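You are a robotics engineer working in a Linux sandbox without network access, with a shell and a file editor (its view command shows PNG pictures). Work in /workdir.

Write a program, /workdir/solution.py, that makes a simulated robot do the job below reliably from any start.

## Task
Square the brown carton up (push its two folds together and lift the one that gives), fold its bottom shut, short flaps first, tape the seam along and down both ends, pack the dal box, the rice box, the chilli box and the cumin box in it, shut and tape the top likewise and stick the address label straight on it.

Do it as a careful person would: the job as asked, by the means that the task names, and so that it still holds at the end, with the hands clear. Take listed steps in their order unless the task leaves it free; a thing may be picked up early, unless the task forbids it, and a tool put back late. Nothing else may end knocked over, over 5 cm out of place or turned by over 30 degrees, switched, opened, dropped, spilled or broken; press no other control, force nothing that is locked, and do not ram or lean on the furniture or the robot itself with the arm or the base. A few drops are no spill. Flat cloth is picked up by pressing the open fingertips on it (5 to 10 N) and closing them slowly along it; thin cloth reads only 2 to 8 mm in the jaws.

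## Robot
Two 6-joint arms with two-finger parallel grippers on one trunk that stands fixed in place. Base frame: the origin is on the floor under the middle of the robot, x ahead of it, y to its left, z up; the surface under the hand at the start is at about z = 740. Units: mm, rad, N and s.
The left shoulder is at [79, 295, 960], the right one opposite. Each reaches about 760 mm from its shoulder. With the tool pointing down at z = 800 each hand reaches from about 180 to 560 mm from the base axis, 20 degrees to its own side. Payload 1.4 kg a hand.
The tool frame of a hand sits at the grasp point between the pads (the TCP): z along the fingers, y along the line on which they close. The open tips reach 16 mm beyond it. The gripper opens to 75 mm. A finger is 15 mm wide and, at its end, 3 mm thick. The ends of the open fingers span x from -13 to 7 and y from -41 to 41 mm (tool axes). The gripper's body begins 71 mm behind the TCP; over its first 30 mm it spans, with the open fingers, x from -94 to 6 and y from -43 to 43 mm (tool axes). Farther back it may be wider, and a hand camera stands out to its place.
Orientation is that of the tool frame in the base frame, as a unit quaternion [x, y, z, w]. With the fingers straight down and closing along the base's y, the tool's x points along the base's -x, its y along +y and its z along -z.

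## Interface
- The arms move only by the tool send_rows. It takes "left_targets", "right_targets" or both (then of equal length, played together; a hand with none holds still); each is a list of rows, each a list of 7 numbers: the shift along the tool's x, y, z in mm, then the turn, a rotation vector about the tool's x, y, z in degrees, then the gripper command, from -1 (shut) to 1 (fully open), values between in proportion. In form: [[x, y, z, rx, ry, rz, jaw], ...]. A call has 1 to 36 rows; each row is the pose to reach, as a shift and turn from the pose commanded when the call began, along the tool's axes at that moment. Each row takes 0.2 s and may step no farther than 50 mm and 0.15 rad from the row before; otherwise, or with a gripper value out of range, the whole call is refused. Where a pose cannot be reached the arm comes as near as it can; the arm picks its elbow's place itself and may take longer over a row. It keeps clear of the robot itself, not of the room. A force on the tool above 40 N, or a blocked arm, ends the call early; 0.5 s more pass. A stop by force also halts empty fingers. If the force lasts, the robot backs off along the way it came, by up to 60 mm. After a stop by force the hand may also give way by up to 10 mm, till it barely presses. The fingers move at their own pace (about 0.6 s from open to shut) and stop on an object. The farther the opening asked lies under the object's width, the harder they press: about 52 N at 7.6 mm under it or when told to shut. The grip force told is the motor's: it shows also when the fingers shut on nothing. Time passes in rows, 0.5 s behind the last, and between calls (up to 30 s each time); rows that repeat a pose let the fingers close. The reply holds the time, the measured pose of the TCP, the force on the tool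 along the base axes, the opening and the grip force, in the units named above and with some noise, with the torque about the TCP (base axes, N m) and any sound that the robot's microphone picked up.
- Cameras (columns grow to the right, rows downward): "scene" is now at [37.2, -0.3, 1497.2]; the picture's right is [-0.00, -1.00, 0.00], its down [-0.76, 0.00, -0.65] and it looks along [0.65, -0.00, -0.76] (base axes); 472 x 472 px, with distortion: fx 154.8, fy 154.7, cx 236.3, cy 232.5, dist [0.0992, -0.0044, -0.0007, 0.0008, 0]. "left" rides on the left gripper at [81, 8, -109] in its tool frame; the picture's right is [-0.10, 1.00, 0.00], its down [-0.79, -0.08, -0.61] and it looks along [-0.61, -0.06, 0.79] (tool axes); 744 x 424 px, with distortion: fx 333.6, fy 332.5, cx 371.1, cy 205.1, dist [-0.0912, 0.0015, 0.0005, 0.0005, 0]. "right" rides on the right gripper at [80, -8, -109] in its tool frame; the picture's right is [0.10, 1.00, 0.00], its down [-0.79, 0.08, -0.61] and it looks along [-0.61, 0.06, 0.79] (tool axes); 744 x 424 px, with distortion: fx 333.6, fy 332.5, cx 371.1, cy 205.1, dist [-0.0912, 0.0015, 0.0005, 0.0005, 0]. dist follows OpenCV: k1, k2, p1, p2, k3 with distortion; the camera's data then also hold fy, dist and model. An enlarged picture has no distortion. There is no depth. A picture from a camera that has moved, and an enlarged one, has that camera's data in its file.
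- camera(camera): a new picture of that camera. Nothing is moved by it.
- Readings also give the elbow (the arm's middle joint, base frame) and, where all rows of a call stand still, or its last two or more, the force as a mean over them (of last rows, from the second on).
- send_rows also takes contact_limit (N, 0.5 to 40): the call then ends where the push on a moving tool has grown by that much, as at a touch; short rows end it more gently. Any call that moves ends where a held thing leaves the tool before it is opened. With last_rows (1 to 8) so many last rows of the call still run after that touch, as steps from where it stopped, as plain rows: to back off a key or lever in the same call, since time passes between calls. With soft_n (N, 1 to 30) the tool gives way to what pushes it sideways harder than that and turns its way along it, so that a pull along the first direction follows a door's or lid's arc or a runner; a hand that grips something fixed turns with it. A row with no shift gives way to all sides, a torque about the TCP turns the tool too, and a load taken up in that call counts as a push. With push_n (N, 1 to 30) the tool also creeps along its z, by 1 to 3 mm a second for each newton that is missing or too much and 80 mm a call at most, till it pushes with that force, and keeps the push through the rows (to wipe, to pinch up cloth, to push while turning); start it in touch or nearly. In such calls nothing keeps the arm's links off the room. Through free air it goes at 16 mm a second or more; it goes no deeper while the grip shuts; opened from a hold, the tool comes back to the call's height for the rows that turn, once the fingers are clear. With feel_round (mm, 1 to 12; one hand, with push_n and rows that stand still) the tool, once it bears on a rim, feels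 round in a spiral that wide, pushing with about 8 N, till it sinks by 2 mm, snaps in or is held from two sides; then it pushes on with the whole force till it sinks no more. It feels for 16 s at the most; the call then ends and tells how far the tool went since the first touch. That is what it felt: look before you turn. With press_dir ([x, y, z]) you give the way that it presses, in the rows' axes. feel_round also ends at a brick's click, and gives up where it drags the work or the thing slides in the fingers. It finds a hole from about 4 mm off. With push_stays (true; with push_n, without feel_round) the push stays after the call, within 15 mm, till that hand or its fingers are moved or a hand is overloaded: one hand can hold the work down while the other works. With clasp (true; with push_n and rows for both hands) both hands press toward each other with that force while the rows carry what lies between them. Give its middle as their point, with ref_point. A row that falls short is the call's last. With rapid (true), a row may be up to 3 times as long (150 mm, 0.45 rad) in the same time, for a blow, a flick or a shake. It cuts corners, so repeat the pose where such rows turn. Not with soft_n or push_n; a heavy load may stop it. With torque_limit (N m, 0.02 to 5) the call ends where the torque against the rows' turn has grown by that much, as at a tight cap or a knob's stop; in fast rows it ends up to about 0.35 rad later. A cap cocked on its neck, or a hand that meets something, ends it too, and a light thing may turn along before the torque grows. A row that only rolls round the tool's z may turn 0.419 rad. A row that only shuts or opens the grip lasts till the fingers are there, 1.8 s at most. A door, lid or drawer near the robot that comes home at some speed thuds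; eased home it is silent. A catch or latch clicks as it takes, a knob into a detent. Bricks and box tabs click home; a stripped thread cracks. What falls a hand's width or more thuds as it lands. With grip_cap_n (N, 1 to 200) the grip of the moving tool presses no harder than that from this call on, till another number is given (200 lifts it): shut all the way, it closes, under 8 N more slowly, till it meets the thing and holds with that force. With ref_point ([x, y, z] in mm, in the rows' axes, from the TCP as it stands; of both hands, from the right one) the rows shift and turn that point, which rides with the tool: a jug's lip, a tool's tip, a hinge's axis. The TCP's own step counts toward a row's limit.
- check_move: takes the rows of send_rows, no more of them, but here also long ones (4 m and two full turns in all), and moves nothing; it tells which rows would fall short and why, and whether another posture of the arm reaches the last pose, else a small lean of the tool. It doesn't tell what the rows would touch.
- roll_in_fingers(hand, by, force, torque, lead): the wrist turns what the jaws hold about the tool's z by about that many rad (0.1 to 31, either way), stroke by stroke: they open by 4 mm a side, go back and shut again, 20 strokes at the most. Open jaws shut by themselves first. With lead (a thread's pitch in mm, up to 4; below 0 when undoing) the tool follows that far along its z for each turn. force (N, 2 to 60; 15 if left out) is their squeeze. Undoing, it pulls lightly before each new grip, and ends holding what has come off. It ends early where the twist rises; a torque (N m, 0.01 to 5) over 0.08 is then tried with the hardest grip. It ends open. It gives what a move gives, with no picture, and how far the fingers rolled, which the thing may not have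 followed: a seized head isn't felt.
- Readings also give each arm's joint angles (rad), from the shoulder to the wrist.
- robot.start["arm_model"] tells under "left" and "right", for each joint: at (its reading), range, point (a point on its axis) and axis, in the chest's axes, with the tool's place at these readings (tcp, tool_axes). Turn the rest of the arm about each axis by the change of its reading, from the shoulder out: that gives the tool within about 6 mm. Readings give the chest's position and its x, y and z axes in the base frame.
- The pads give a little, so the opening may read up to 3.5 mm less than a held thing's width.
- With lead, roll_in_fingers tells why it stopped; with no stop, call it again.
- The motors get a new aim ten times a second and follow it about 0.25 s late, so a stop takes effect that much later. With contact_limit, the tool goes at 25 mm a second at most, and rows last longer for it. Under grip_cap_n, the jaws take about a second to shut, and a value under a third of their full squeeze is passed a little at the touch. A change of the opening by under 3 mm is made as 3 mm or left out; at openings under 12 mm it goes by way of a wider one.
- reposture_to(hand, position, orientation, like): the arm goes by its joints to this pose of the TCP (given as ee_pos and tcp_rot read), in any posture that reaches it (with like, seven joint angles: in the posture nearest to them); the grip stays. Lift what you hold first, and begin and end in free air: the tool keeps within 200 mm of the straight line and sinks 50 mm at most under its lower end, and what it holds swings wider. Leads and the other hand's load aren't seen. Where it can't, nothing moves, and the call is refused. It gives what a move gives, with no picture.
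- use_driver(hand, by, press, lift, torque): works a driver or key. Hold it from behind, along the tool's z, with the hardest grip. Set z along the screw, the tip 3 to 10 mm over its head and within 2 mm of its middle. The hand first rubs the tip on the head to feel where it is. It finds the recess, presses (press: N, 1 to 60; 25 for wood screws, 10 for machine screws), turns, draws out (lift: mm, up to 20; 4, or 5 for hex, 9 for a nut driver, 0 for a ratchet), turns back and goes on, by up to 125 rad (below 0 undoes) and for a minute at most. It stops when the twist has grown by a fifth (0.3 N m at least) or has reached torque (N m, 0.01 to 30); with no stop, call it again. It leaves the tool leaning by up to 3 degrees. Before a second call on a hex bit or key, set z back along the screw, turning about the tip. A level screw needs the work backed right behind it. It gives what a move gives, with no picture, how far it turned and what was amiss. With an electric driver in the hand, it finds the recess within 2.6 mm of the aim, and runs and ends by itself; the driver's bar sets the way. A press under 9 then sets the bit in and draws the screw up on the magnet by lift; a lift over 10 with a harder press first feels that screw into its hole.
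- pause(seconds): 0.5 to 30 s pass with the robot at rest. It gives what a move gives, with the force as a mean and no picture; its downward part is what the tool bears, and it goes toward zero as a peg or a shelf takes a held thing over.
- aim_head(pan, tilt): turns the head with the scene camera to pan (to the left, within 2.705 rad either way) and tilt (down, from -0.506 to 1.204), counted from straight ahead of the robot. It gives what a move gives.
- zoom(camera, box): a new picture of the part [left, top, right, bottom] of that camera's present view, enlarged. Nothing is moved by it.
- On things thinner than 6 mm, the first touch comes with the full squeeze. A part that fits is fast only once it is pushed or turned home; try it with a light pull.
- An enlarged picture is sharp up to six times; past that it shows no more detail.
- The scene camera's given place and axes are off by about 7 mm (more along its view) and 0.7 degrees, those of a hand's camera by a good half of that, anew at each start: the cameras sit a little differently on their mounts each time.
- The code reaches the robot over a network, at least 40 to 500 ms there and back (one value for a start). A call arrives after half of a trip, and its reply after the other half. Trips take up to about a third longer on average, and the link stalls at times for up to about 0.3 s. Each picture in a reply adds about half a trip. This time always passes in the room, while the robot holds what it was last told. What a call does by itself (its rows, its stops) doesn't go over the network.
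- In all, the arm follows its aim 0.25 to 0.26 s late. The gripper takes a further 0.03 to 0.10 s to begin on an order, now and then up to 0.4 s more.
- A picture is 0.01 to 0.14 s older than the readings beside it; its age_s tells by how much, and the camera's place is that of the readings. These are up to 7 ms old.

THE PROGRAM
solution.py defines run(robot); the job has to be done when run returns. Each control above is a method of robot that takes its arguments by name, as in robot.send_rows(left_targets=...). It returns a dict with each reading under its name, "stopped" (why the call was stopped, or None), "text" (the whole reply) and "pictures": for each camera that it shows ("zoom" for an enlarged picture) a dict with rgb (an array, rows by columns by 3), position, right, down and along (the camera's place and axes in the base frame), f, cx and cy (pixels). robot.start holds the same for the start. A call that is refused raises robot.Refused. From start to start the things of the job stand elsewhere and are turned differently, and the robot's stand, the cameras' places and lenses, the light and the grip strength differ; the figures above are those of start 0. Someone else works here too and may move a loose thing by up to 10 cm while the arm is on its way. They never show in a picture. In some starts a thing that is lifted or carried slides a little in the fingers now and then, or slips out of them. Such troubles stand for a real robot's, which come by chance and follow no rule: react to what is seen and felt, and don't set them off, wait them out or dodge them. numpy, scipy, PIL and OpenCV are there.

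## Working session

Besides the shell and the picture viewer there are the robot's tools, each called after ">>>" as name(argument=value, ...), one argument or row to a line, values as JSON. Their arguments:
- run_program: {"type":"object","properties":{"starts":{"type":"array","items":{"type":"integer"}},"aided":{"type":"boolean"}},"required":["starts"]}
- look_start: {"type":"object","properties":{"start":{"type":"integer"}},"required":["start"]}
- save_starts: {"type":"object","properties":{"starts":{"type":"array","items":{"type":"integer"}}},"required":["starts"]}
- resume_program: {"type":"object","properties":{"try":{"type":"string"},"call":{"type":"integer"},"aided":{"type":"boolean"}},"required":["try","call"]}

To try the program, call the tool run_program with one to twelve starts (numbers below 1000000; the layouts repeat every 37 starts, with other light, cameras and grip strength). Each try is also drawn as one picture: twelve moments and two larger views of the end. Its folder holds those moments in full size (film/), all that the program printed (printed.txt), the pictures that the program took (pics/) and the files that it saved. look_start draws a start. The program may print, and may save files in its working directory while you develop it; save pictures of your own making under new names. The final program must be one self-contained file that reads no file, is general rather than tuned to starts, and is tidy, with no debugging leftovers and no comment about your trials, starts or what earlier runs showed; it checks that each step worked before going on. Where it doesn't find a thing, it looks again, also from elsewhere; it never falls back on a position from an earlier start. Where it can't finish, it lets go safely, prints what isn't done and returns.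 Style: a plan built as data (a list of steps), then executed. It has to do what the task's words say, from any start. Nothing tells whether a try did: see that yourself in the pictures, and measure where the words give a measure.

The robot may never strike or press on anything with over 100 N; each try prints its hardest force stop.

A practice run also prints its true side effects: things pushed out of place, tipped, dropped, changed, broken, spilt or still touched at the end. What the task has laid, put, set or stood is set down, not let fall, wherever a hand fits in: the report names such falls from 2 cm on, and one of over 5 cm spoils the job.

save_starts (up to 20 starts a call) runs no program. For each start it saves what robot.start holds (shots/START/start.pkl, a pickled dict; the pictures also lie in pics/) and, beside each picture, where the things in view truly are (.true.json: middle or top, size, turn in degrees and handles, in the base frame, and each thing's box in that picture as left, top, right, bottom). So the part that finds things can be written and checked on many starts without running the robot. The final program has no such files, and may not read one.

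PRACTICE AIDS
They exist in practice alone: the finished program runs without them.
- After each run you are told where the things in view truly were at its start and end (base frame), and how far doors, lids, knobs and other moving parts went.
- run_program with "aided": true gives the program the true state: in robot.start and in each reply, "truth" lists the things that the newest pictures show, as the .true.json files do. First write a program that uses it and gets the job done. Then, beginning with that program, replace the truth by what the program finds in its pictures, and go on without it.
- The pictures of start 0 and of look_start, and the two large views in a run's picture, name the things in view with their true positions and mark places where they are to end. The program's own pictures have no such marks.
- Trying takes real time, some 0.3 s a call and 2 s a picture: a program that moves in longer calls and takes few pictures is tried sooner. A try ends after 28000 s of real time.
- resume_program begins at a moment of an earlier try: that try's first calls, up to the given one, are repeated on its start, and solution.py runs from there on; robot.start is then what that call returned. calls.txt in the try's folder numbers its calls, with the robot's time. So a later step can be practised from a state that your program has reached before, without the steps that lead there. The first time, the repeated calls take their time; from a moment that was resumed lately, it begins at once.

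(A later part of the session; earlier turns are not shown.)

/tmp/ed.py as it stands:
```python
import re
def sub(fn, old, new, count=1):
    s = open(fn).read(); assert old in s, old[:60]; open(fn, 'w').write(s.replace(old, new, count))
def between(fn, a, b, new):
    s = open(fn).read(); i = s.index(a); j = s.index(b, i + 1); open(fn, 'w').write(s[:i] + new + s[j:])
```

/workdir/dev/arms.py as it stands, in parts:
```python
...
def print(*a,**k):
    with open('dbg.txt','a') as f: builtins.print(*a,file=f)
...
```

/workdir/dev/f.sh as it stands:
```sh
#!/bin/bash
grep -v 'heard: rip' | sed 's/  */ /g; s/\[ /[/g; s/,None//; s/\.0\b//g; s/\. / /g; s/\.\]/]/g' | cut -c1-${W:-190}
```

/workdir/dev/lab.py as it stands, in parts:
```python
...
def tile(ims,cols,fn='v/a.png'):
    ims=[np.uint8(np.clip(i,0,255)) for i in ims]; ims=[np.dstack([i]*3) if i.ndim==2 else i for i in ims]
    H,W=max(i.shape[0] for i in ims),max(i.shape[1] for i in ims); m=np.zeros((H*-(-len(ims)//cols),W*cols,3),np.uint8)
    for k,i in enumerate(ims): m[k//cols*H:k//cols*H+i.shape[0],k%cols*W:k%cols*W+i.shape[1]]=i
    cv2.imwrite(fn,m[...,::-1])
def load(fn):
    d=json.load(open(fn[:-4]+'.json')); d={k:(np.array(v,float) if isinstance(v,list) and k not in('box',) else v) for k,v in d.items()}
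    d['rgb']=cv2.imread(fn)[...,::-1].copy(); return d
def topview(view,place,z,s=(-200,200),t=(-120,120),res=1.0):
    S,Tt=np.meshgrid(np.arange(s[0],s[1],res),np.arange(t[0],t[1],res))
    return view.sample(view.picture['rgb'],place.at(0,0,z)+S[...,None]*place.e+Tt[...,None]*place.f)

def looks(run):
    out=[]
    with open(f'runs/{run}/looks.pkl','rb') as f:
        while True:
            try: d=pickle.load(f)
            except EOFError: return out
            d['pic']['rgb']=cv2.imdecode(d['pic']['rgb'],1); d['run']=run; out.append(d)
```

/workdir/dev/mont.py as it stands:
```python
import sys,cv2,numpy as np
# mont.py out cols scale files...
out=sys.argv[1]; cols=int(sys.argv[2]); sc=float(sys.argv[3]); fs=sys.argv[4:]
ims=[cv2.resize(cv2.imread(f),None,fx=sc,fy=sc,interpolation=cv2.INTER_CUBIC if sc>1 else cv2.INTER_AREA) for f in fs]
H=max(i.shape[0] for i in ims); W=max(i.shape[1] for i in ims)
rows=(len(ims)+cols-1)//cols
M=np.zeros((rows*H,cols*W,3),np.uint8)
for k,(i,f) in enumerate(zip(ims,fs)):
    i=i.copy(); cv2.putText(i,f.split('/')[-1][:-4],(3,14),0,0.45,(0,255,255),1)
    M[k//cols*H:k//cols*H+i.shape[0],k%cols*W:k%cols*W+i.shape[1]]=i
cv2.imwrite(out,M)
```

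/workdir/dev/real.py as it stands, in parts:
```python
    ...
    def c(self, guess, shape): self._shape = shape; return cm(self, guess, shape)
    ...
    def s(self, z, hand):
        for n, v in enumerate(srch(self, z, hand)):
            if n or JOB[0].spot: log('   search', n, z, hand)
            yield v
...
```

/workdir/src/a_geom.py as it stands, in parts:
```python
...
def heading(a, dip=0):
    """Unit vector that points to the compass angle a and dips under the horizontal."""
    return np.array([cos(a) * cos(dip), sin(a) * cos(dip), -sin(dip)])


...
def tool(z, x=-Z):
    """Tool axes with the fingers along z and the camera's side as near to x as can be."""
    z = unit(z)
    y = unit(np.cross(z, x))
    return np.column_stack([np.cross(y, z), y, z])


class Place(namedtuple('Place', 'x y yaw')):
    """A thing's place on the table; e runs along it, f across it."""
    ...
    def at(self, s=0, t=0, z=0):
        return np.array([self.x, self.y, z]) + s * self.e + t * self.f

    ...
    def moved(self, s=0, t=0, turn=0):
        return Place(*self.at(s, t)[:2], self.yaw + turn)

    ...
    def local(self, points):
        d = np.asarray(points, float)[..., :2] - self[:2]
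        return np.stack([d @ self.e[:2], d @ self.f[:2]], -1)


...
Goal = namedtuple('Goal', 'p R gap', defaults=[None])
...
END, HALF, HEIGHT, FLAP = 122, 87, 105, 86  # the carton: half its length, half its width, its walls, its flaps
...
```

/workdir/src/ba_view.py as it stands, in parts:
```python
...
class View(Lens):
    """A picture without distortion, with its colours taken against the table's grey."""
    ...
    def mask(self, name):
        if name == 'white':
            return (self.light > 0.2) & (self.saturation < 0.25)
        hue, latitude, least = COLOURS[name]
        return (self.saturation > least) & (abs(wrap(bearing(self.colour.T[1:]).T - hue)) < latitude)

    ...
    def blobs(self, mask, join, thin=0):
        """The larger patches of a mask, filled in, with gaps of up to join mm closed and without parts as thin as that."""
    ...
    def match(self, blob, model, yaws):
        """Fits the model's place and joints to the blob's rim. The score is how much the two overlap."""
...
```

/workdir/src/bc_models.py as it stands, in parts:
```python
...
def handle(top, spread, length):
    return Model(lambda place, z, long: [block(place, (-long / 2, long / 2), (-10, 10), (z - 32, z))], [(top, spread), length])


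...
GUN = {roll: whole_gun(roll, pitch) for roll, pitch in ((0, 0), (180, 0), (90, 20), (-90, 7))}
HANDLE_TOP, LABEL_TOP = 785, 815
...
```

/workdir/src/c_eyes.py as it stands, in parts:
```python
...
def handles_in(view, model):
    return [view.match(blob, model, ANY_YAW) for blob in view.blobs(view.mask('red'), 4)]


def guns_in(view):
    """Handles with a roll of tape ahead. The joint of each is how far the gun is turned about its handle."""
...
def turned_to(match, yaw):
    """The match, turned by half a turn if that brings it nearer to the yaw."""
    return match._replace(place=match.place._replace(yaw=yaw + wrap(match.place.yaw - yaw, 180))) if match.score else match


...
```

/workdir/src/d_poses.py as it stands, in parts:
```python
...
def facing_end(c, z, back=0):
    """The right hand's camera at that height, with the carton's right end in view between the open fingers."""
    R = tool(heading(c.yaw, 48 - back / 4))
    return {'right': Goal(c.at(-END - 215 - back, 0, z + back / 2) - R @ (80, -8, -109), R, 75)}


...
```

```bash
cd /workdir && python3 - <<'E'
exec(open('dev/ed.py').read())
sub('src/d_poses.py', """    R = tool(heading(c.yaw, 48 - back / 4))
    return {'right': Goal(c.at(-END - 215 - back, 0, z + back / 2) - R @ (80, -8, -109), R, 75)}""", """    R = tool(heading(c.yaw - 10, 48 - back / 9))
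    return {'right': Goal(c.at(-END, 0, z + back / 2) - (215 + back) * heading(c.yaw - 10) - R @ (80, -8, -109), R, 75)}""")
E
cat > /tmp/b.py <<'E'
exec(open('dev/cal.py').read())
import pickle
L=looks('086_start14'); print([(round(l['time']),l['name'],l['info'][0]) for l in L if l['time']>480])
E
python3 /tmp/b.py; tail -12 runs/086_start14/dbg.txt | W=200 dev/f.sh; ls runs/086_start14/pics | tail -32 | grep png | tr '\n' ' '; cat src/bc_models.py; cat dev/cal.py dev/lab.py | head -50
```

```text
[(487, 'end', (np.float64(445.07675523857125), np.float64(110.90243905083177), np.float64(103.3946817318292))), (496, 'tape gun', 'scene'), (503, 'tape gun', 'right'), (506, 'tape gun', 'right'), (512, 'carton', 'scene'), (530, 'carton', 'scene'), (538, 'end', (np.float64(445.59219519735603), np.float64(109.42873908692412), np.float64(103.60134507530822)))]
 !! reach right 27 33 [502 -159 962] [8 52 36 97 48 -98] -8.7 ['tape:1482', 'taped_end:701', 'swing:239']
 ## 538 right hand out of reach, approached as far as the arm can: row 25 (row 25: joint 4 at its end (1 is at the shoulder); short by 10 mm and 0.052 rad)
 !! reach right 2 3 [502 -159 962] [8 52 36 97 48 -98] -8.7 ['run:1726', 'tape:1482', 'taped_end:704']
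 ## 540 right hand out of reach, approached as far as the arm can: row 1 (row 1: joint 4 at its end (1 is at the shoulder); short by 30 mm and 0 rad)
 !! reach right 0 29 [504 -180 966] [6 50 40 94 50 -94] -6.4 ['taped_end:705', 'rest:250', 'swing:239']
 !! resync right [-102 21 55]
bare [-102 110] t=547 l tip[426 159 934] e[-1 3 -4] F[0 0 1] g70 i:([446,114,921],-77) lbf:92.3 rbf:92.8
 search 0 775 right
 search 1 775 right
 search 2 775 right
 search 3 775 right
; shape = getattr(self, '_shape', None) if what == 'carton' else None File "solution.py", line 618, in find raise Trouble('cannot find the ' + what) <run_path>.Trouble: cannot find the tape gun 
282_zoom.png 283_zoom.png 285_scene.png 286_zoom.png 287_zoom.png 288_zoom.png 290_scene.png 292_scene.png 293_zoom.png 294_zoom.png 295_zoom.png 297_scene.png 299_right.png 301_right.png 303_right.png 305_scene.png 

# ---------------------------------------------------------------- what the things look like

# parts(place, *joints) gives convex parts, of which the first few may show only faintly; a joint has a usual value and a spread
Model = namedtuple('Model', 'parts joints faint', defaults=[0])


def block(place, s, t, z):
    return place.points(list(product(s, t, z)))


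def upright(top):
    """The carton with the side to be shut at that height. Its joints are its near, far, left and right flap, and its shear."""
    def parts(c, near, far, left, right, shear):
        flap = lambda a: ((0, top), (FLAP * sin(a), top + FLAP * cos(a)))
        local = [list(product((-END, END), (-HALF, HALF), (TABLE, top))),
                 *[[(s, way * (HALF - d), z) for s in (3 - END, END - 3) for d, z in flap(a)] for way, a in ((-1, near), (1, far))],
                 *[[(way * (END - d), t, z) for t in (3 - HALF, HALF - 3) for d, z in flap(a)] for way, a in ((1, left), (-1, right))]]
        return [c.points(np.array(part) @ [X, [sin(shear), cos(shear), 0], Z]) for part in local]
    return parts


def lying(c, angle):
    """The carton on its long wall, with its short walls raised by the angle."""
    angle = np.clip(angle, -5, 125)
    layers = ((0, 4), (0, 11), (-172 * cos(angle), 6 + 172 * sin(angle)))
    return [c.points([(s + shift, t, TABLE + z) for s in (-121, 121) for t in (-137, 137) for shift, z in layers])]


UP, AJAR, DOWN, LOOSE, RIGID = (0, 2), (55, 8), (89, 0.3), (0, 10), (0, 0.3)
CARTON = {'lying': [Model(lying, [angle]) for angle in ((2, 0.3), (35, 10), (80, 10))],
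          'stand': [Model(upright(FACE['bottom']), [UP, UP, UP, UP, (shear, 10)]) for shear in (0, -20, 20)],
          'bottom ajar': [Model(upright(FACE['bottom']), [UP, UP, *short, LOOSE]) for short in product((DOWN, UP), repeat=2)],
          'open': [Model(upright(FACE['top']), [UP, UP, UP, UP, RIGID])],
          **{side: [Model(upright(FACE[side]), [*long, DOWN, DOWN, RIGID]) for long in ((DOWN, DOWN), *product((AJAR, UP), repeat=2))]
             for side in FACE}}
BOX_COLOURS = {'dal': 'yellow', 'rice': 'blue', 'chilli': 'red', 'cumin': 'green'}


def cuboid(size, top, spread):
    """A block, and its top face, which keeps its colour best. It may seem to lie higher or lower."""
    s, t = np.outer(size[:2], [-0.5, 0.5])
    return Model(lambda place, z: [block(place, s, t, (z - size[2], z)), block(place, s, t, (z,))], [(top, spread)], 1)


def handle(top, spread, length):
    return Model(lambda place, z, long: [block(place, (-long / 2, long / 2), (-10, 10), (z - 32, z))], [(top, spread), length])


def whole_gun(roll, pitch):
    """Roll of tape, handle and roller. The gun is turned about its handle, which slopes by the pitch."""
    drum = lambda s, t, radius: [(s + radius * cos(a), t + radius * sin(a), z) for a in range(0, 360, 20) for z in (-24, 24)]
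    local = [np.array(part) @ (rot(Y, -pitch) @ rot(X, roll)).T
             for part in (drum(102, -27, 53), list(product((-95, 35), (-10, 10), (-16, 16))), drum(196, 33, 12))]
    rise = TABLE + 5 * abs(cos(roll)) - np.vstack(local)[:, 2].min()
    return Model(lambda place: [place.points(part + rise * Z) for part in local], [])


GUN = {roll: whole_gun(roll, pitch) for roll, pitch in ((0, 0), (180, 0), (90, 20), (-90, 7))}
HANDLE_TOP, LABEL_TOP = 785, 815
HANDLE_LENGTH = {1: (125, 2), -1: (95, 5)}  # as it shows with the hub up (face 1) and with the plate up
HANDLE_GRIP = {1: 95, -1: 88}  # from its free end
exec(open('dev/lab.py').read())
import time
def calib(views,ms):
    model=CARTON['flat'][0]
    def miss(x): 
        parts=model.parts(Place(*x[6:9]))
        return np.concatenate([robust(Lens(v.picture,x[:6]).outside(m.outline,parts)+x[9],tol)/3 for v,m in zip(views,ms)]+[x[:6]/[.4,.4,.4,4,4,6],[(x[9]-.5)/.3]])
    x=np.r_[np.zeros(6),ms[0].place,.5]
    for tol in (20,5,1.5): x=least_squares(miss,x).x
    return x
def tplace(d,shape,yaw):
    t=d['truth'].get('brown carton inside')
    if t is None: return None
    p=Place(*t['top'][:2],yaw+wrap(t['yaw']-yaw,180))
    return p.moved(t=44.5) if shape in('flat','tube','lying') else p
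def show(v,m,mask,size=300):
    rgb=np.exp(v.colour[...,:1]+v.grey[0])*np.ones(3); im=np.ascontiguousarray(np.uint8(np.clip(rgb*(1-.5*v.dark[...,None])*np.where(mask[...,None],[1.2,.8,.5],1),0,255)))
    if m.score:
        for part in m.model.parts(m.place,*m.joints): cv2.polylines(im,[cv2.convexHull(np.int32(np.clip(v.project(part),-9999,9999)))],True,(0,255,255),1)
        for p in m.outline.astype(int): im[p[1],p[0]]=(255,0,255)
    return cv2.resize(im,None,fx=size/im.shape[0],fy=size/im.shape[0],interpolation=cv2.INTER_AREA)
import pickle,json,glob,os,sys,numpy as np
os.chdir('/workdir')
exec(''.join(open(f).read() for f in sorted(glob.glob('src/*.py')) if 'z_' not in f))
np.set_printoptions(suppress=True,linewidth=200,precision=2)
SURVEY=(0,3,7,13,17,20,24,29)
def survey(s): return pickle.load(open(f'runs/054_start{s}/survey.pkl','rb'))
def shot(s): return pickle.load(open(f'shots/{s}/start.pkl','rb'))
def truth_of(s):
    th={}
    for cc in ['scene','right','left']:
        for t in json.load(open('/workdir/shots/%d/pics/000_%s.true.json'%(s,cc)))['things']: th[t['name']]=t
    return th
def tile(ims,cols,fn='v/a.png'):
    ims=[np.uint8(np.clip(i,0,255)) for i in ims]; ims=[np.dstack([i]*3) if i.ndim==2 else i for i in ims]
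    H,W=max(i.shape[0] for i in ims),max(i.shape[1] for i in ims); m=np.zeros((H*-(-len(ims)//cols),W*cols,3),np.uint8)
    for k,i in enumerate(ims): m[k//cols*H:k//cols*H+i.shape[0],k%cols*W:k%cols*W+i.shape[1]]=i
    cv2.imwrite(fn,m[...,::-1])
def load(fn):
    d=json.load(open(fn[:-4]+'.json')); d={k:(np.array(v,float) if isinstance(v,list) and k not in('box',) else v) for k,v in d.items()}
    d['rgb']=cv2.imread(fn)[...,::-1].copy(); return d
def topview(view,place,z,s=(-200,200),t=(-120,120),res=1.0):
    S,Tt=np.meshgrid(np.arange(s[0],s[1],res),np.arange(t[0],t[1],res))
    return view.sample(view.picture['rgb'],place.at(0,0,z)+S[...,None]*place.e+Tt[...,None]*place.f)

def looks(run):
    out=[]
    with open(f'runs/{run}/looks.pkl','rb') as f:
        while True:
            try: d=pickle.load(f)
```

```bash
cd /workdir && ls runs/086_start14/pics | grep png | tail -24 | tr '\n' ' '; grep -n "left the tool" -B3 -A6 runs/086_start14/dbg.txt | W=160 dev/f.sh | tail -14; python3 dev/mont.py v/a.png 3 0.75 runs/086_start14/pics/{279,280,281}_zoom.png; cat src/ba_view.py
```

```text
259_right.png 261_right.png 265_zoom.png 272_zoom.png 273_zoom.png 275_right.png 280_zoom.png 281_zoom.png 282_zoom.png 283_zoom.png 285_scene.png 286_zoom.png 287_zoom.png 288_zoom.png 290_scene.png 292_scene.png 293_zoom.png 294_zoom.png 295_zoom.png 297_scene.png 299_right.png 301_right.png 303_right.png 305_scene.png 

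# ---------------------------------------------------------------- pictures

CELL = 5.0
GRID = np.stack(np.meshgrid(np.arange(100, 1000, CELL), np.arange(-900, 900, CELL), [TABLE], indexing='ij'), -1)[:, :, 0]
COLOURS = {'brown': (3, 11, 0.38), 'orange': (6, 8, 0.85), 'yellow': (26, 13, 0.55),  # hue, its latitude, least saturation
           'red': (-28, 17, 0.5), 'blue': (186, 28, 0.33), 'green': (102, 32, 0.2)}


def tint(rgb):
    """Log brightness, redness against blue and greenness; only the first changes in a shadow."""
    r, g, b = np.moveaxis(np.log(np.float32(rgb) + 4), -1, 0)
    return np.stack([(r + g + b) / 3, r - b, g - (r + b) / 2], -1)


def hull(mask):
    out = np.zeros(mask.shape, np.uint8)
    if mask.any():
        cv2.fillConvexPoly(out, cv2.convexHull(cv2.findNonZero(np.uint8(mask))), 1)
    return out > 0


class Lens:
    """The camera of a picture, with its seat corrected by a turn and a shift along its own axes."""

    def __init__(self, picture, fix):
        axes = np.column_stack([picture['right'], picture['down'], picture['along']])
        self.position = picture['position'] + axes @ fix[3:]
        self.axes = axes @ Rotation.from_rotvec(fix[:3], degrees=True).as_matrix()
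        self.f, self.centre = picture['f'], np.array([picture['cx'], picture['cy']])

    def project(self, points):
        d = (points - self.position) @ self.axes
        return self.f * d[..., :2] / np.maximum(d[..., 2:], 1) + self.centre

    def ground(self, pixel, z):
        ray = self.axes @ [*(pixel - self.centre), self.f]
        return self.position + ray * (z - self.position[2]) / min(ray[2], -1)

    def outside(self, pixels, parts):
        """How far the pixels lie outside the nearest outline of a model, which is a list of convex parts."""
        distances = []
        for part in parts:
            corners = self.project(part)
            corners = corners[cv2.convexHull(np.float32(corners), returnPoints=False)[:, 0]]
            normals = (np.roll(corners, -1, 0) - corners) @ [[0, -1], [1, 0]]
            normals /= np.linalg.norm(normals, axis=1, keepdims=True) + 1e-9
            distances.append((pixels @ normals.T - (corners * normals).sum(1)).max(1))
        return np.choose(np.argmin(np.abs(distances), 0), distances)


Match = namedtuple('Match', 'score place joints model outline')
NO_MATCH = Match(0, None, None, None, None)


def best(matches):
    return max([NO_MATCH, *matches], key=lambda match: match.score)


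class View(Lens):
    """A picture without distortion, with its colours taken against the table's grey."""

    def __init__(self, picture, fix=np.zeros(6), grey=None):
        super().__init__(picture, fix)
        self.picture, rgb = picture, np.ascontiguousarray(picture['rgb'])
        if 'dist' in picture:
            matrix = np.array([[self.f, 0, picture['cx']], [0, self.f, picture['cy']], [0, 0, 1]])
            rgb = cv2.undistort(rgb, matrix, np.array(picture['dist'], float))
        colour = tint(cv2.GaussianBlur(rgb, (0, 0), 0.8))
        self.grey = self.usual(colour) if grey is None else grey
        self.colour = colour - self.grey
        self.light, self.saturation = self.colour[..., 0], np.hypot(self.colour[..., 1], self.colour[..., 2])
        self.dark = (self.light < -0.75) & (self.saturation < 0.25)

    @staticmethod
    def usual(colour):
        colour = colour.reshape(-1, 3)
        return np.median(colour[(np.hypot(colour[:, 1], colour[:, 2]) < 0.3) & (colour[:, 0] > 4.3)], 0)

    def mask(self, name):
        if name == 'white':
            return (self.light > 0.2) & (self.saturation < 0.25)
        hue, latitude, least = COLOURS[name]
        return (self.saturation > least) & (abs(wrap(bearing(self.colour.T[1:]).T - hue)) < latitude)

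    def sample(self, image, points):
        """What an image that is in register with the picture shows at a grid of points."""
        return cv2.remap(np.float32(image), np.float32(self.project(points)), None, cv2.INTER_LINEAR)

    def draw(self, parts):
        image = np.zeros(self.dark.shape, np.uint8)
        for part in parts:
            cv2.fillConvexPoly(image, cv2.convexHull(np.int32(np.clip(self.project(part), -9999, 9999) * 8)), 1, shift=3)
        return image > 0

    def blobs(self, mask, join, thin=0):
        """The larger patches of a mask, filled in, with gaps of up to join mm closed and without parts as thin as that."""
        def disc(mm):
            return cv2.getStructuringElement(cv2.MORPH_ELLIPSE, (1 + 2 * max(1, round(mm * self.f / 2.4 / (self.position[2] - TABLE))),) * 2)

        mask = cv2.morphologyEx(np.uint8(mask), cv2.MORPH_OPEN, disc(thin))
        labels, _ = ndimage.label(ndimage.binary_fill_holes(cv2.morphologyEx(mask, cv2.MORPH_CLOSE, disc(join))))
        areas = np.bincount(labels.ravel())[1:]
        return [labels == 1 + k for k in np.argsort(-areas)[:8] if areas[k] > 60]

    def outline(self, blob):
        """Points on the rim of a blob, but not where the picture ends or the robot hides it."""
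        unsure = ndimage.binary_dilation(ndimage.binary_opening(self.dark, iterations=4), iterations=4, border_value=1)
        pixels = np.argwhere(blob & ~ndimage.binary_erosion(blob) & ~unsure)[:, ::-1]
        return pixels[::1 + len(pixels) // 400].astype(float)

    def match(self, blob, model, yaws):
        """Fits the model's place and joints to the blob's rim. The score is how much the two overlap."""
        outline, (usual, spread) = self.outline(blob), np.reshape(model.joints, (-1, 2)).T
        parts = lambda x: model.parts(Place(*x[:3]), *x[3:])
        miss = lambda x, tolerance: np.r_[robust(self.outside(outline, parts(x)) + 0.5, tolerance), (x[3:] - usual) / spread]
        middle = parts([0, 0, 0, *usual])[0].mean(0)
        seen = self.ground(np.argwhere(blob).mean(0)[::-1], middle[2])
        starts = [[*Place(*seen[:2], yaw).moved(-middle[0], middle[1]), *usual] for yaw in yaws]
        if len(outline) < 20 or not 0.3 < blob.sum() / (1 + self.draw(parts(starts[0])).sum()) < 3:
            return NO_MATCH
        reach = np.sqrt(blob.sum()) / 25
        x = min((least_squares(miss, x, args=(reach,), max_nfev=25) for x in starts), key=lambda fit: fit.cost).x
        for tolerance in (max(1.5, reach / 3), 1.5):
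            x = least_squares(miss, x, args=(tolerance,), max_nfev=25).x
        drawn, plain = self.draw(parts(x)), self.draw(parts(x)[model.faint:])
        score = np.mean([(drawn & blob).sum() / (wanted & ~self.dark | blob).sum() for wanted in (drawn, plain)])
        return Match(score, Place(*x[:3]), x[3:], model, outline)


def robust(miss, tolerance):
    """Residuals of which those far over the tolerance count for little."""
    return np.sign(miss) * np.sqrt(np.log1p((miss / tolerance) ** 2))[ WARN:0@0.010] global loadsave.cpp:275 findDecoder imread_('runs/086_start14/pics/279_zoom.png'): can't open/read file: check file path/integrity
Traceback (most recent call last):
  File "/workdir/dev/mont.py", line 4, in <module>
    ims=[cv2.resize(cv2.imread(f),None,fx=sc,fy=sc,interpolation=cv2.INTER_CUBIC if sc>1 else cv2.INTER_AREA) for f in fs]
         ~~~~~~~~~~^^^^^^^^^^^^^^^^^^^^^^^^^^^^^^^^^^^^^^^^^^^^^^^^^^^^^^^^^^^^^^^^^^^^^^^^^^^^^^^^^^^^^^^^^^
cv2.error: OpenCV(4.12.0) /io/opencv/modules/imgproc/src/resize.cpp:4208: error: (-215:Assertion failed) !ssize.empty() in function 'resize'
```

View /workdir/v/a.png

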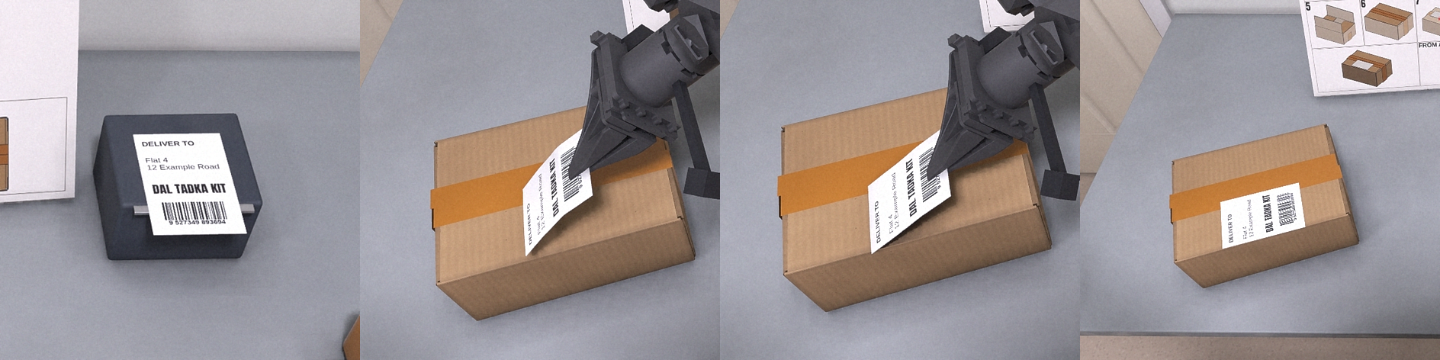

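```bash
cd /workdir && cat > /tmp/b.py <<'E'
exec(open('dev/cal.py').read())
L=looks('086_start14'); l=L[-2]; ims=[]
for n in (280,281,293):
    p=load('runs/086_start14/pics/%d_zoom.png'%n); v=View(p,l['fix'],l['grey'])
    for m in handles_in(v, handle(HANDLE_TOP, 1, (115, 15))): 
        if m.score>0.3: print(n,round(m.score,2),np.round(m.place),m.joints)
    print([ (round(m.score,2),np.round(m.place),m.joints) for m in guns_in(v)])
    ims.append(p['rgb'])
tile(ims,3)
print([ (k,t) for k,t in L[-2]['truth'].items() if 'gun' in k])
E
python3 /tmp/b.py
```

```text
280 0.54 [ 602. -508.  134.] [784.96 115.  ]AttributeError: 'NoneType' object has no attribute 'rint'

The above exception was the direct cause of the following exception:

Traceback (most recent call last):
  File "/tmp/b.py", line 7, in <module>
    print([ (round(m.score,2),np.round(m.place),m.joints) for m in guns_in(v)])
                              ~~~~~~~~^^^^^^^^^
TypeError: loop of ufunc does not support argument 0 of type NoneType which has no callable rint method
```

View /workdir/v/a.png

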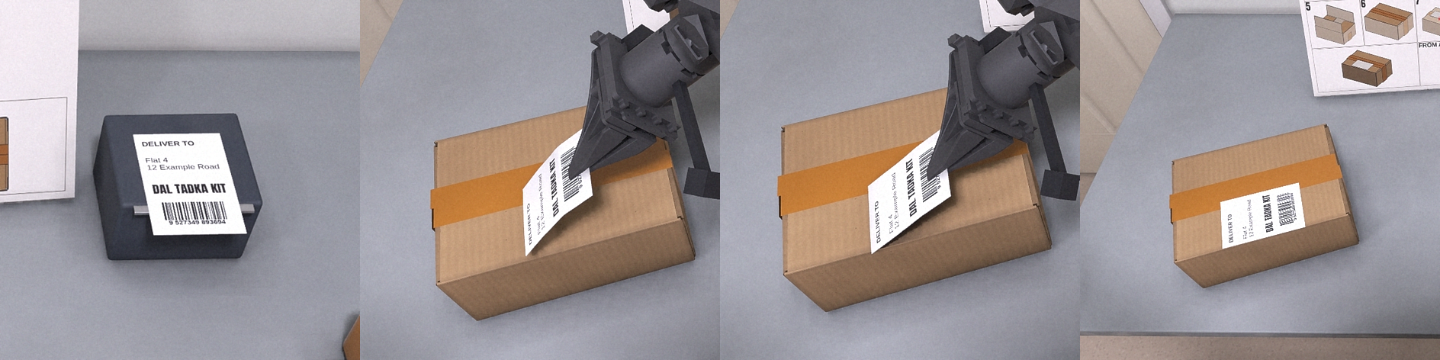

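```bash
cd /workdir && sed -i 's/np.round(m.place),m.joints) for m in guns_in/m.place and np.round(m.place),m.joints) for m in guns_in/' /tmp/b.py && python3 /tmp/b.py
```

```text
280 0.54 [ 602. -508.  134.] [784.96 115.  ]
[(0, None, None)]
281 0.52 [ 602. -508.  134.] [784.95 115.  ]
[(0, None, None)]
293 0.55 [ 643. -549.  135.] [784.88 115.  ]
[(0, None, None), (0, None, None)]
[]
```

View /workdir/v/a.png

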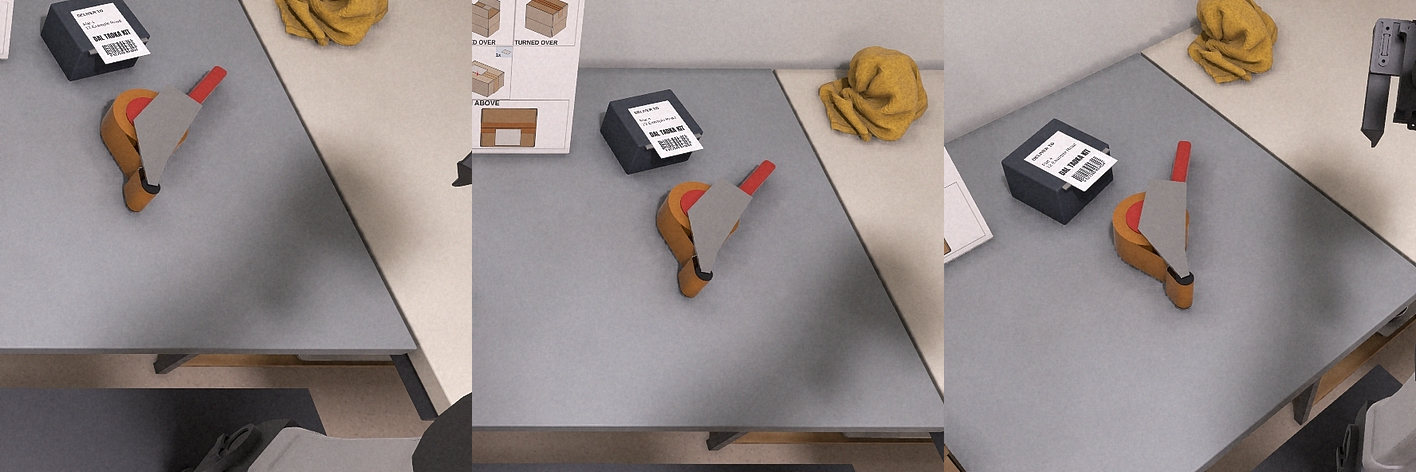

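```bash
cd /workdir && cat > /tmp/b.py <<'E'
exec(open('dev/cal.py').read())
L=looks('086_start14'); l=L[-2]; ims=[]
for n in (280,281,293):
    p=load('runs/086_start14/pics/%d_zoom.png'%n); v=View(p,l['fix'],l['grey'])
    for top in ((785,1),(775,8)):
      for ln in ((95,10),(70,10)):
        for m in handles_in(v, handle(*top, ln)): 
            if m.score>0.45: print(n,ln,round(m.score,2),np.round(m.place),m.joints)
    for b in v.blobs(v.mask('orange') | v.mask('red'), 30):
        for roll in (0,180,90,-90):
            m=v.match(b,GUN[roll],[134]); 
            if m.score: print('  ',roll,round(m.score,2),np.round(m.place))
E
python3 /tmp/b.py; grep -h "tape gun" runs/086_start14/*.txt | tail -2 | cut -c1-300; python3 - <<'E'
import json,glob
for f in sorted(glob.glob('/workdir/runs/086_start14/pics/28*.true.json'))[:1]:
    for t in json.load(open(f))['things']:
        if 'gun' in t['name']: print(t)
E
ls runs/086_start14
```

```text
280 (95, 10) 0.63 [ 609. -515.  -46.] [784.96  95.  ]
280 (70, 10) 0.89 [ 623. -529.  -47.] [784.96  56.38]
280 (95, 10) 0.64 [ 619. -525.  134.] [773.28  95.  ]
280 (70, 10) 0.9 [ 632. -537.  133.] [774.05  57.77]
   0 0.77 [ 876. -845.  141.]
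   180 0.71 [ 804. -898.  119.]
   90 0.78 [ 865. -760.  187.]
   -90 0.36 [ 756. -905.   91.]
   0 0.28 [ 620. -436.  147.]
   180 0.34 [ 584. -503.  131.]
   90 0.3 [ 578. -444.  136.]
   -90 0.26 [ 564. -426.  135.]
281 (95, 10) 0.61 [ 609. -515.  134.] [784.95  95.  ]
281 (70, 10) 0.88 [ 622. -529.  133.] [784.95  56.43]
281 (95, 10) 0.7 [ 623. -529.  134.] [772.13  85.76]
281 (70, 10) 0.91 [ 632. -538.  133.] [773.3  57.9]
   0 0.58 [ 870. -869.  129.]
   180 0.54 [ 919. -921.  141.]
   90 0.59 [ 862. -812.  156.]
   -90 0.33 [ 870. -867.  133.]
   0 0.3 [ 633. -454.  140.]
   180 0.28 [ 555. -512.  114.]
   90 0.44 [ 606. -446.  139.]
   -90 0.41 [ 604. -418.  149.]
293 (95, 10) 0.6 [ 609. -517.  135.] [784.86  95.  ]
293 (70, 10) 0.85 [ 622. -529.  133.] [784.87  58.16]
293 (95, 10) 0.69 [ 630. -534.  134.] [766.14  84.66]
293 (70, 10) 0.85 [ 637. -541.  133.] [767.92  60.55]
   0 0.52 [ 837. -888.  108.]
   180 0.56 [ 837. -874.  131.]
   90 0.5 [ 706. -847.   53.]
   -90 0.48 [ 685. -847.   41.]
   0 0.26 [ 622. -436.  147.]
   180 0.33 [ 584. -503.  131.]
   90 0.24 [ 563. -427.  138.]
   -90 0.32 [ 586. -443.  138.]
503 tape gun None hand12 rise 0 [ 381. -462.  243.] [ 8. -5. -3.]
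506 tape gun None hand4 rise 0 [ 380. -461.  242.] [ 8. -4. -4.]
calls.txt
dbg.txt
err.txt
film
film.png
looks.pkl
pics
printed.txt
rooms.pkl
solution.py
state2.pkl
```

```bash
cd /workdir && cat > /tmp/b.py <<'E'
exec(open('dev/cal.py').read())
for fn in sorted(glob.glob('runs/*/looks.pkl')):
    run=fn.split('/')[1]
    try:
        with open(fn,'rb') as f:
            k=0;seen=None
            while True:
                try: d=pickle.load(f)
                except EOFError: break
                t=d.get('truth',{}).get('red tape gun')
                if t and t.get('tilt',0)>20 and t['centre'][2]<830 and seen!=t['centre']: print(run,k,d['name'],d['info'][0] if d['info'] else '',t['centre'],t['yaw'],t['tilt'],t.get('handles')); seen=t['centre']
                k+=1
    except Exception as e: print(run,e)
E
python3 /tmp/b.py | head -20; ls runs/064*/ runs/064*/film | head -40 | tr '\n' ' '; ls runs/086_start14/film;  python3 - <<'E'
import cv2
im=cv2.imread('/workdir/runs/086_start14/film.png'); print(im.shape)
E
```

```text
077_start2 31 carton scene [569.0, -396.0, 789.0] 109.0 90 [[600.0, -485.0, 772.0]]
runs/064_start7/: calls.txt dbg.txt film film.png pics printed.txt rooms.pkl solution.py state2.pkl  runs/064_start7/film: 00_262s.png 01_263s.png 02_284s.png 03_300s.png 04_307s.png 05_344s.png 06_363s.png 07_404s.png 08_427s.png 09_453s.png 10_503s.png 11_509s.png 00_0s.png
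01_20s.png
02_41s.png
03_83s.png
04_107s.png
05_162s.png
06_215s.png
07_312s.png
08_393s.png
09_546s.png
10_556s.png
11_575s.png
(1000, 1280, 3)
```

```bash
cd /workdir && ls runs/064_start7/pics | grep png | tail -5 | tr '\n' ' '; python3 - <<'E'
import cv2,numpy as np
a=cv2.imread('/workdir/runs/064_start7/film/11_509s.png'); print(a.shape)
b=cv2.imread('/workdir/runs/086_start14/pics/293_zoom.png')[110:330,110:330]
c=cv2.imread('/workdir/runs/086_start14/pics/299_right.png')
cv2.imwrite('/workdir/v/a.png',np.hstack([cv2.resize(a,(int(a.shape[1]*440/a.shape[0]),440)),cv2.resize(b,(440,440),interpolation=cv2.INTER_CUBIC)]))
E
```

```text
254_zoom.png 256_right.png 262_zoom.png 264_right.png 271_zoom.png (400, 640, 3)
```

View /workdir/v/a.png

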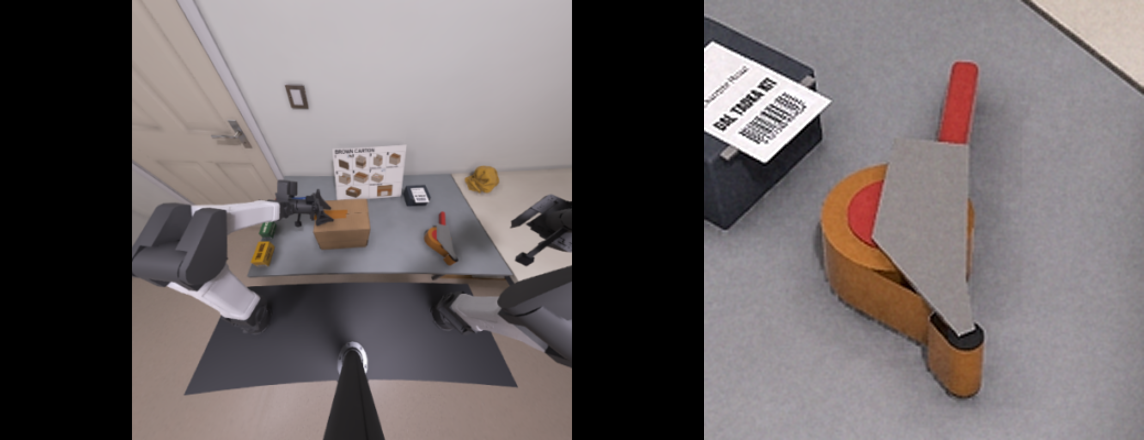

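```bash
cd /workdir && grep -i "gun\|left the tool" runs/064_start7/dbg.txt | W=200 dev/f.sh | tail -8; ls runs/064_start7/pics | grep png | tr '\n' ' '; python3 dev/mont.py v/a.png 2 0.8 runs/064_start7/pics/{256,264}_right.png
```

```text
 gun [425, -466, 767] 159 176 guess [425 -466 159]
 gun [426, -465, 767] 161 176 guess [425 -466 159]
lf.bring_gun(self.gun_park)
 File "solution.py", line 688, in bring_gun
 self.take_gun(taping)
 File "solution.py", line 660, in take_gun
 raise Trouble('could not take the tape gun')
<run_path>.Trouble: could not take the tape gun
144_scene.png 145_zoom.png 152_scene.png 153_zoom.png 157_zoom.png 163_zoom.png 164_scene.png 167_zoom.png 169_zoom.png 172_right.png 176_zoom.png 199_zoom.png 200_zoom.png 202_zoom.png 204_zoom.png 211_zoom.png 217_zoom.png 227_zoom.png 230_zoom.png 232_zoom.png 235_right.png 239_zoom.png 245_zoom.png 247_right.png 254_zoom.png 256_right.png 262_zoom.png 264_right.png 271_zoom.png 
```

View /workdir/v/a.png

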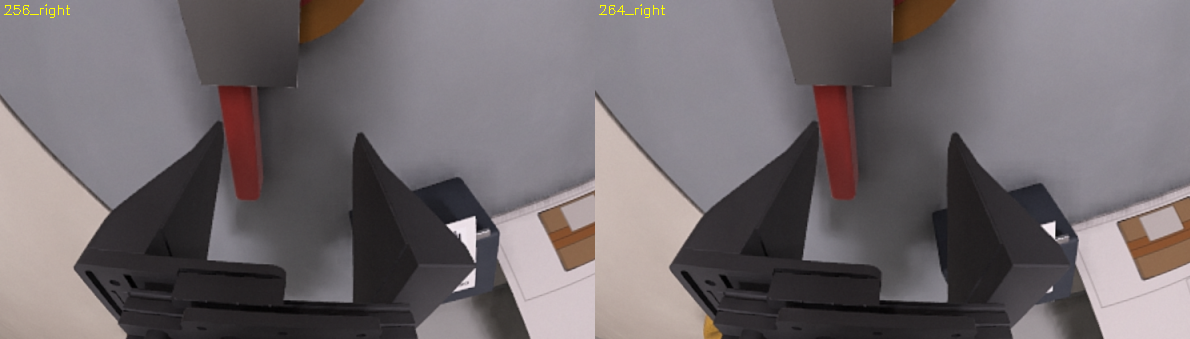

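```bash
cd /workdir && cat > /tmp/b.py <<'E'
exec(open('dev/cal.py').read())
g=Place(425.5,-465.5,160)
for n in ('254_zoom','262_zoom','271_zoom','256_right','264_right'):
    p=load('runs/064_start7/pics/%s.png'%n); v=View(p)
    for top,ln in (((780,1),(70,15)),((780,12),(85,15))):
        for m in handles_in(v, handle(*top, ln)): 
            if m.score>0.6:
                m=turned_to(m,160); print(n,round(m.score,2),np.round(m.place),m.joints,'free end',g.local(m.place.at(-m.joints[1]/2)))
E
python3 /tmp/b.py
```

```text
254_zoom 0.85 [ 534. -519.  159.] [779.37  65.91] free end [-152.96  -13.87]
254_zoom 0.88 [ 562. -548.  159.] [738.36  71.6 ] free end [-192.43  -31.57]
262_zoom 0.85 [ 538. -512.  162.] [779.35  67.03] free end [-155.55   -4.1 ]
262_zoom 0.89 [ 565. -539.  162.] [741.13  72.23] free end [-192.39  -19.91]
271_zoom 0.86 [ 540. -509.  164.] [779.34  67.61] free end [-156.7     0.56]
271_zoom 0.89 [ 569. -537.  164.] [739.17  73.07] free end [-195.36  -15.8 ]
256_right 0.89 [ 511. -532.  162.] [775.04  94.06] free end [-149.93  -31.28]
256_right 0.93 [ 520. -539.  161.] [759.22 104.38] free end [-166.61  -35.58]
264_right 0.89 [ 516. -527.  166.] [774.93  95.19] free end [-153.47  -21.72]
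264_right 0.93 [ 527. -534.  165.] [757.35 106.86] free end [-172.15  -25.07]
```

```bash
cd /workdir && cat > /tmp/b.py <<'E'
exec(open('dev/cal.py').read())
l=looks('086_start14')[-2]
p=load('runs/086_start14/pics/293_zoom.png'); v=View(p,l['fix'],l['grey'])
end=Place(632,-538,133.5).moved(-29); g=end.moved(95)
im=topview(v,g,797,(-120,240),(-100,100),0.5).copy()
for s in range(-100,240,50): cv2.line(im,(2*(s+120),0),(2*(s+120),400),(0,0,255),1)
for t in (-50,0,50): cv2.line(im,(0,2*(t+100)),(720,2*(t+100)),(0,0,255),1)
d=looks('077_start2')[31]; 
tile([im,cv2.resize(d['pic']['rgb'],(400,400))],2)
E
python3 /tmp/b.py
```

```text
(no output)
```

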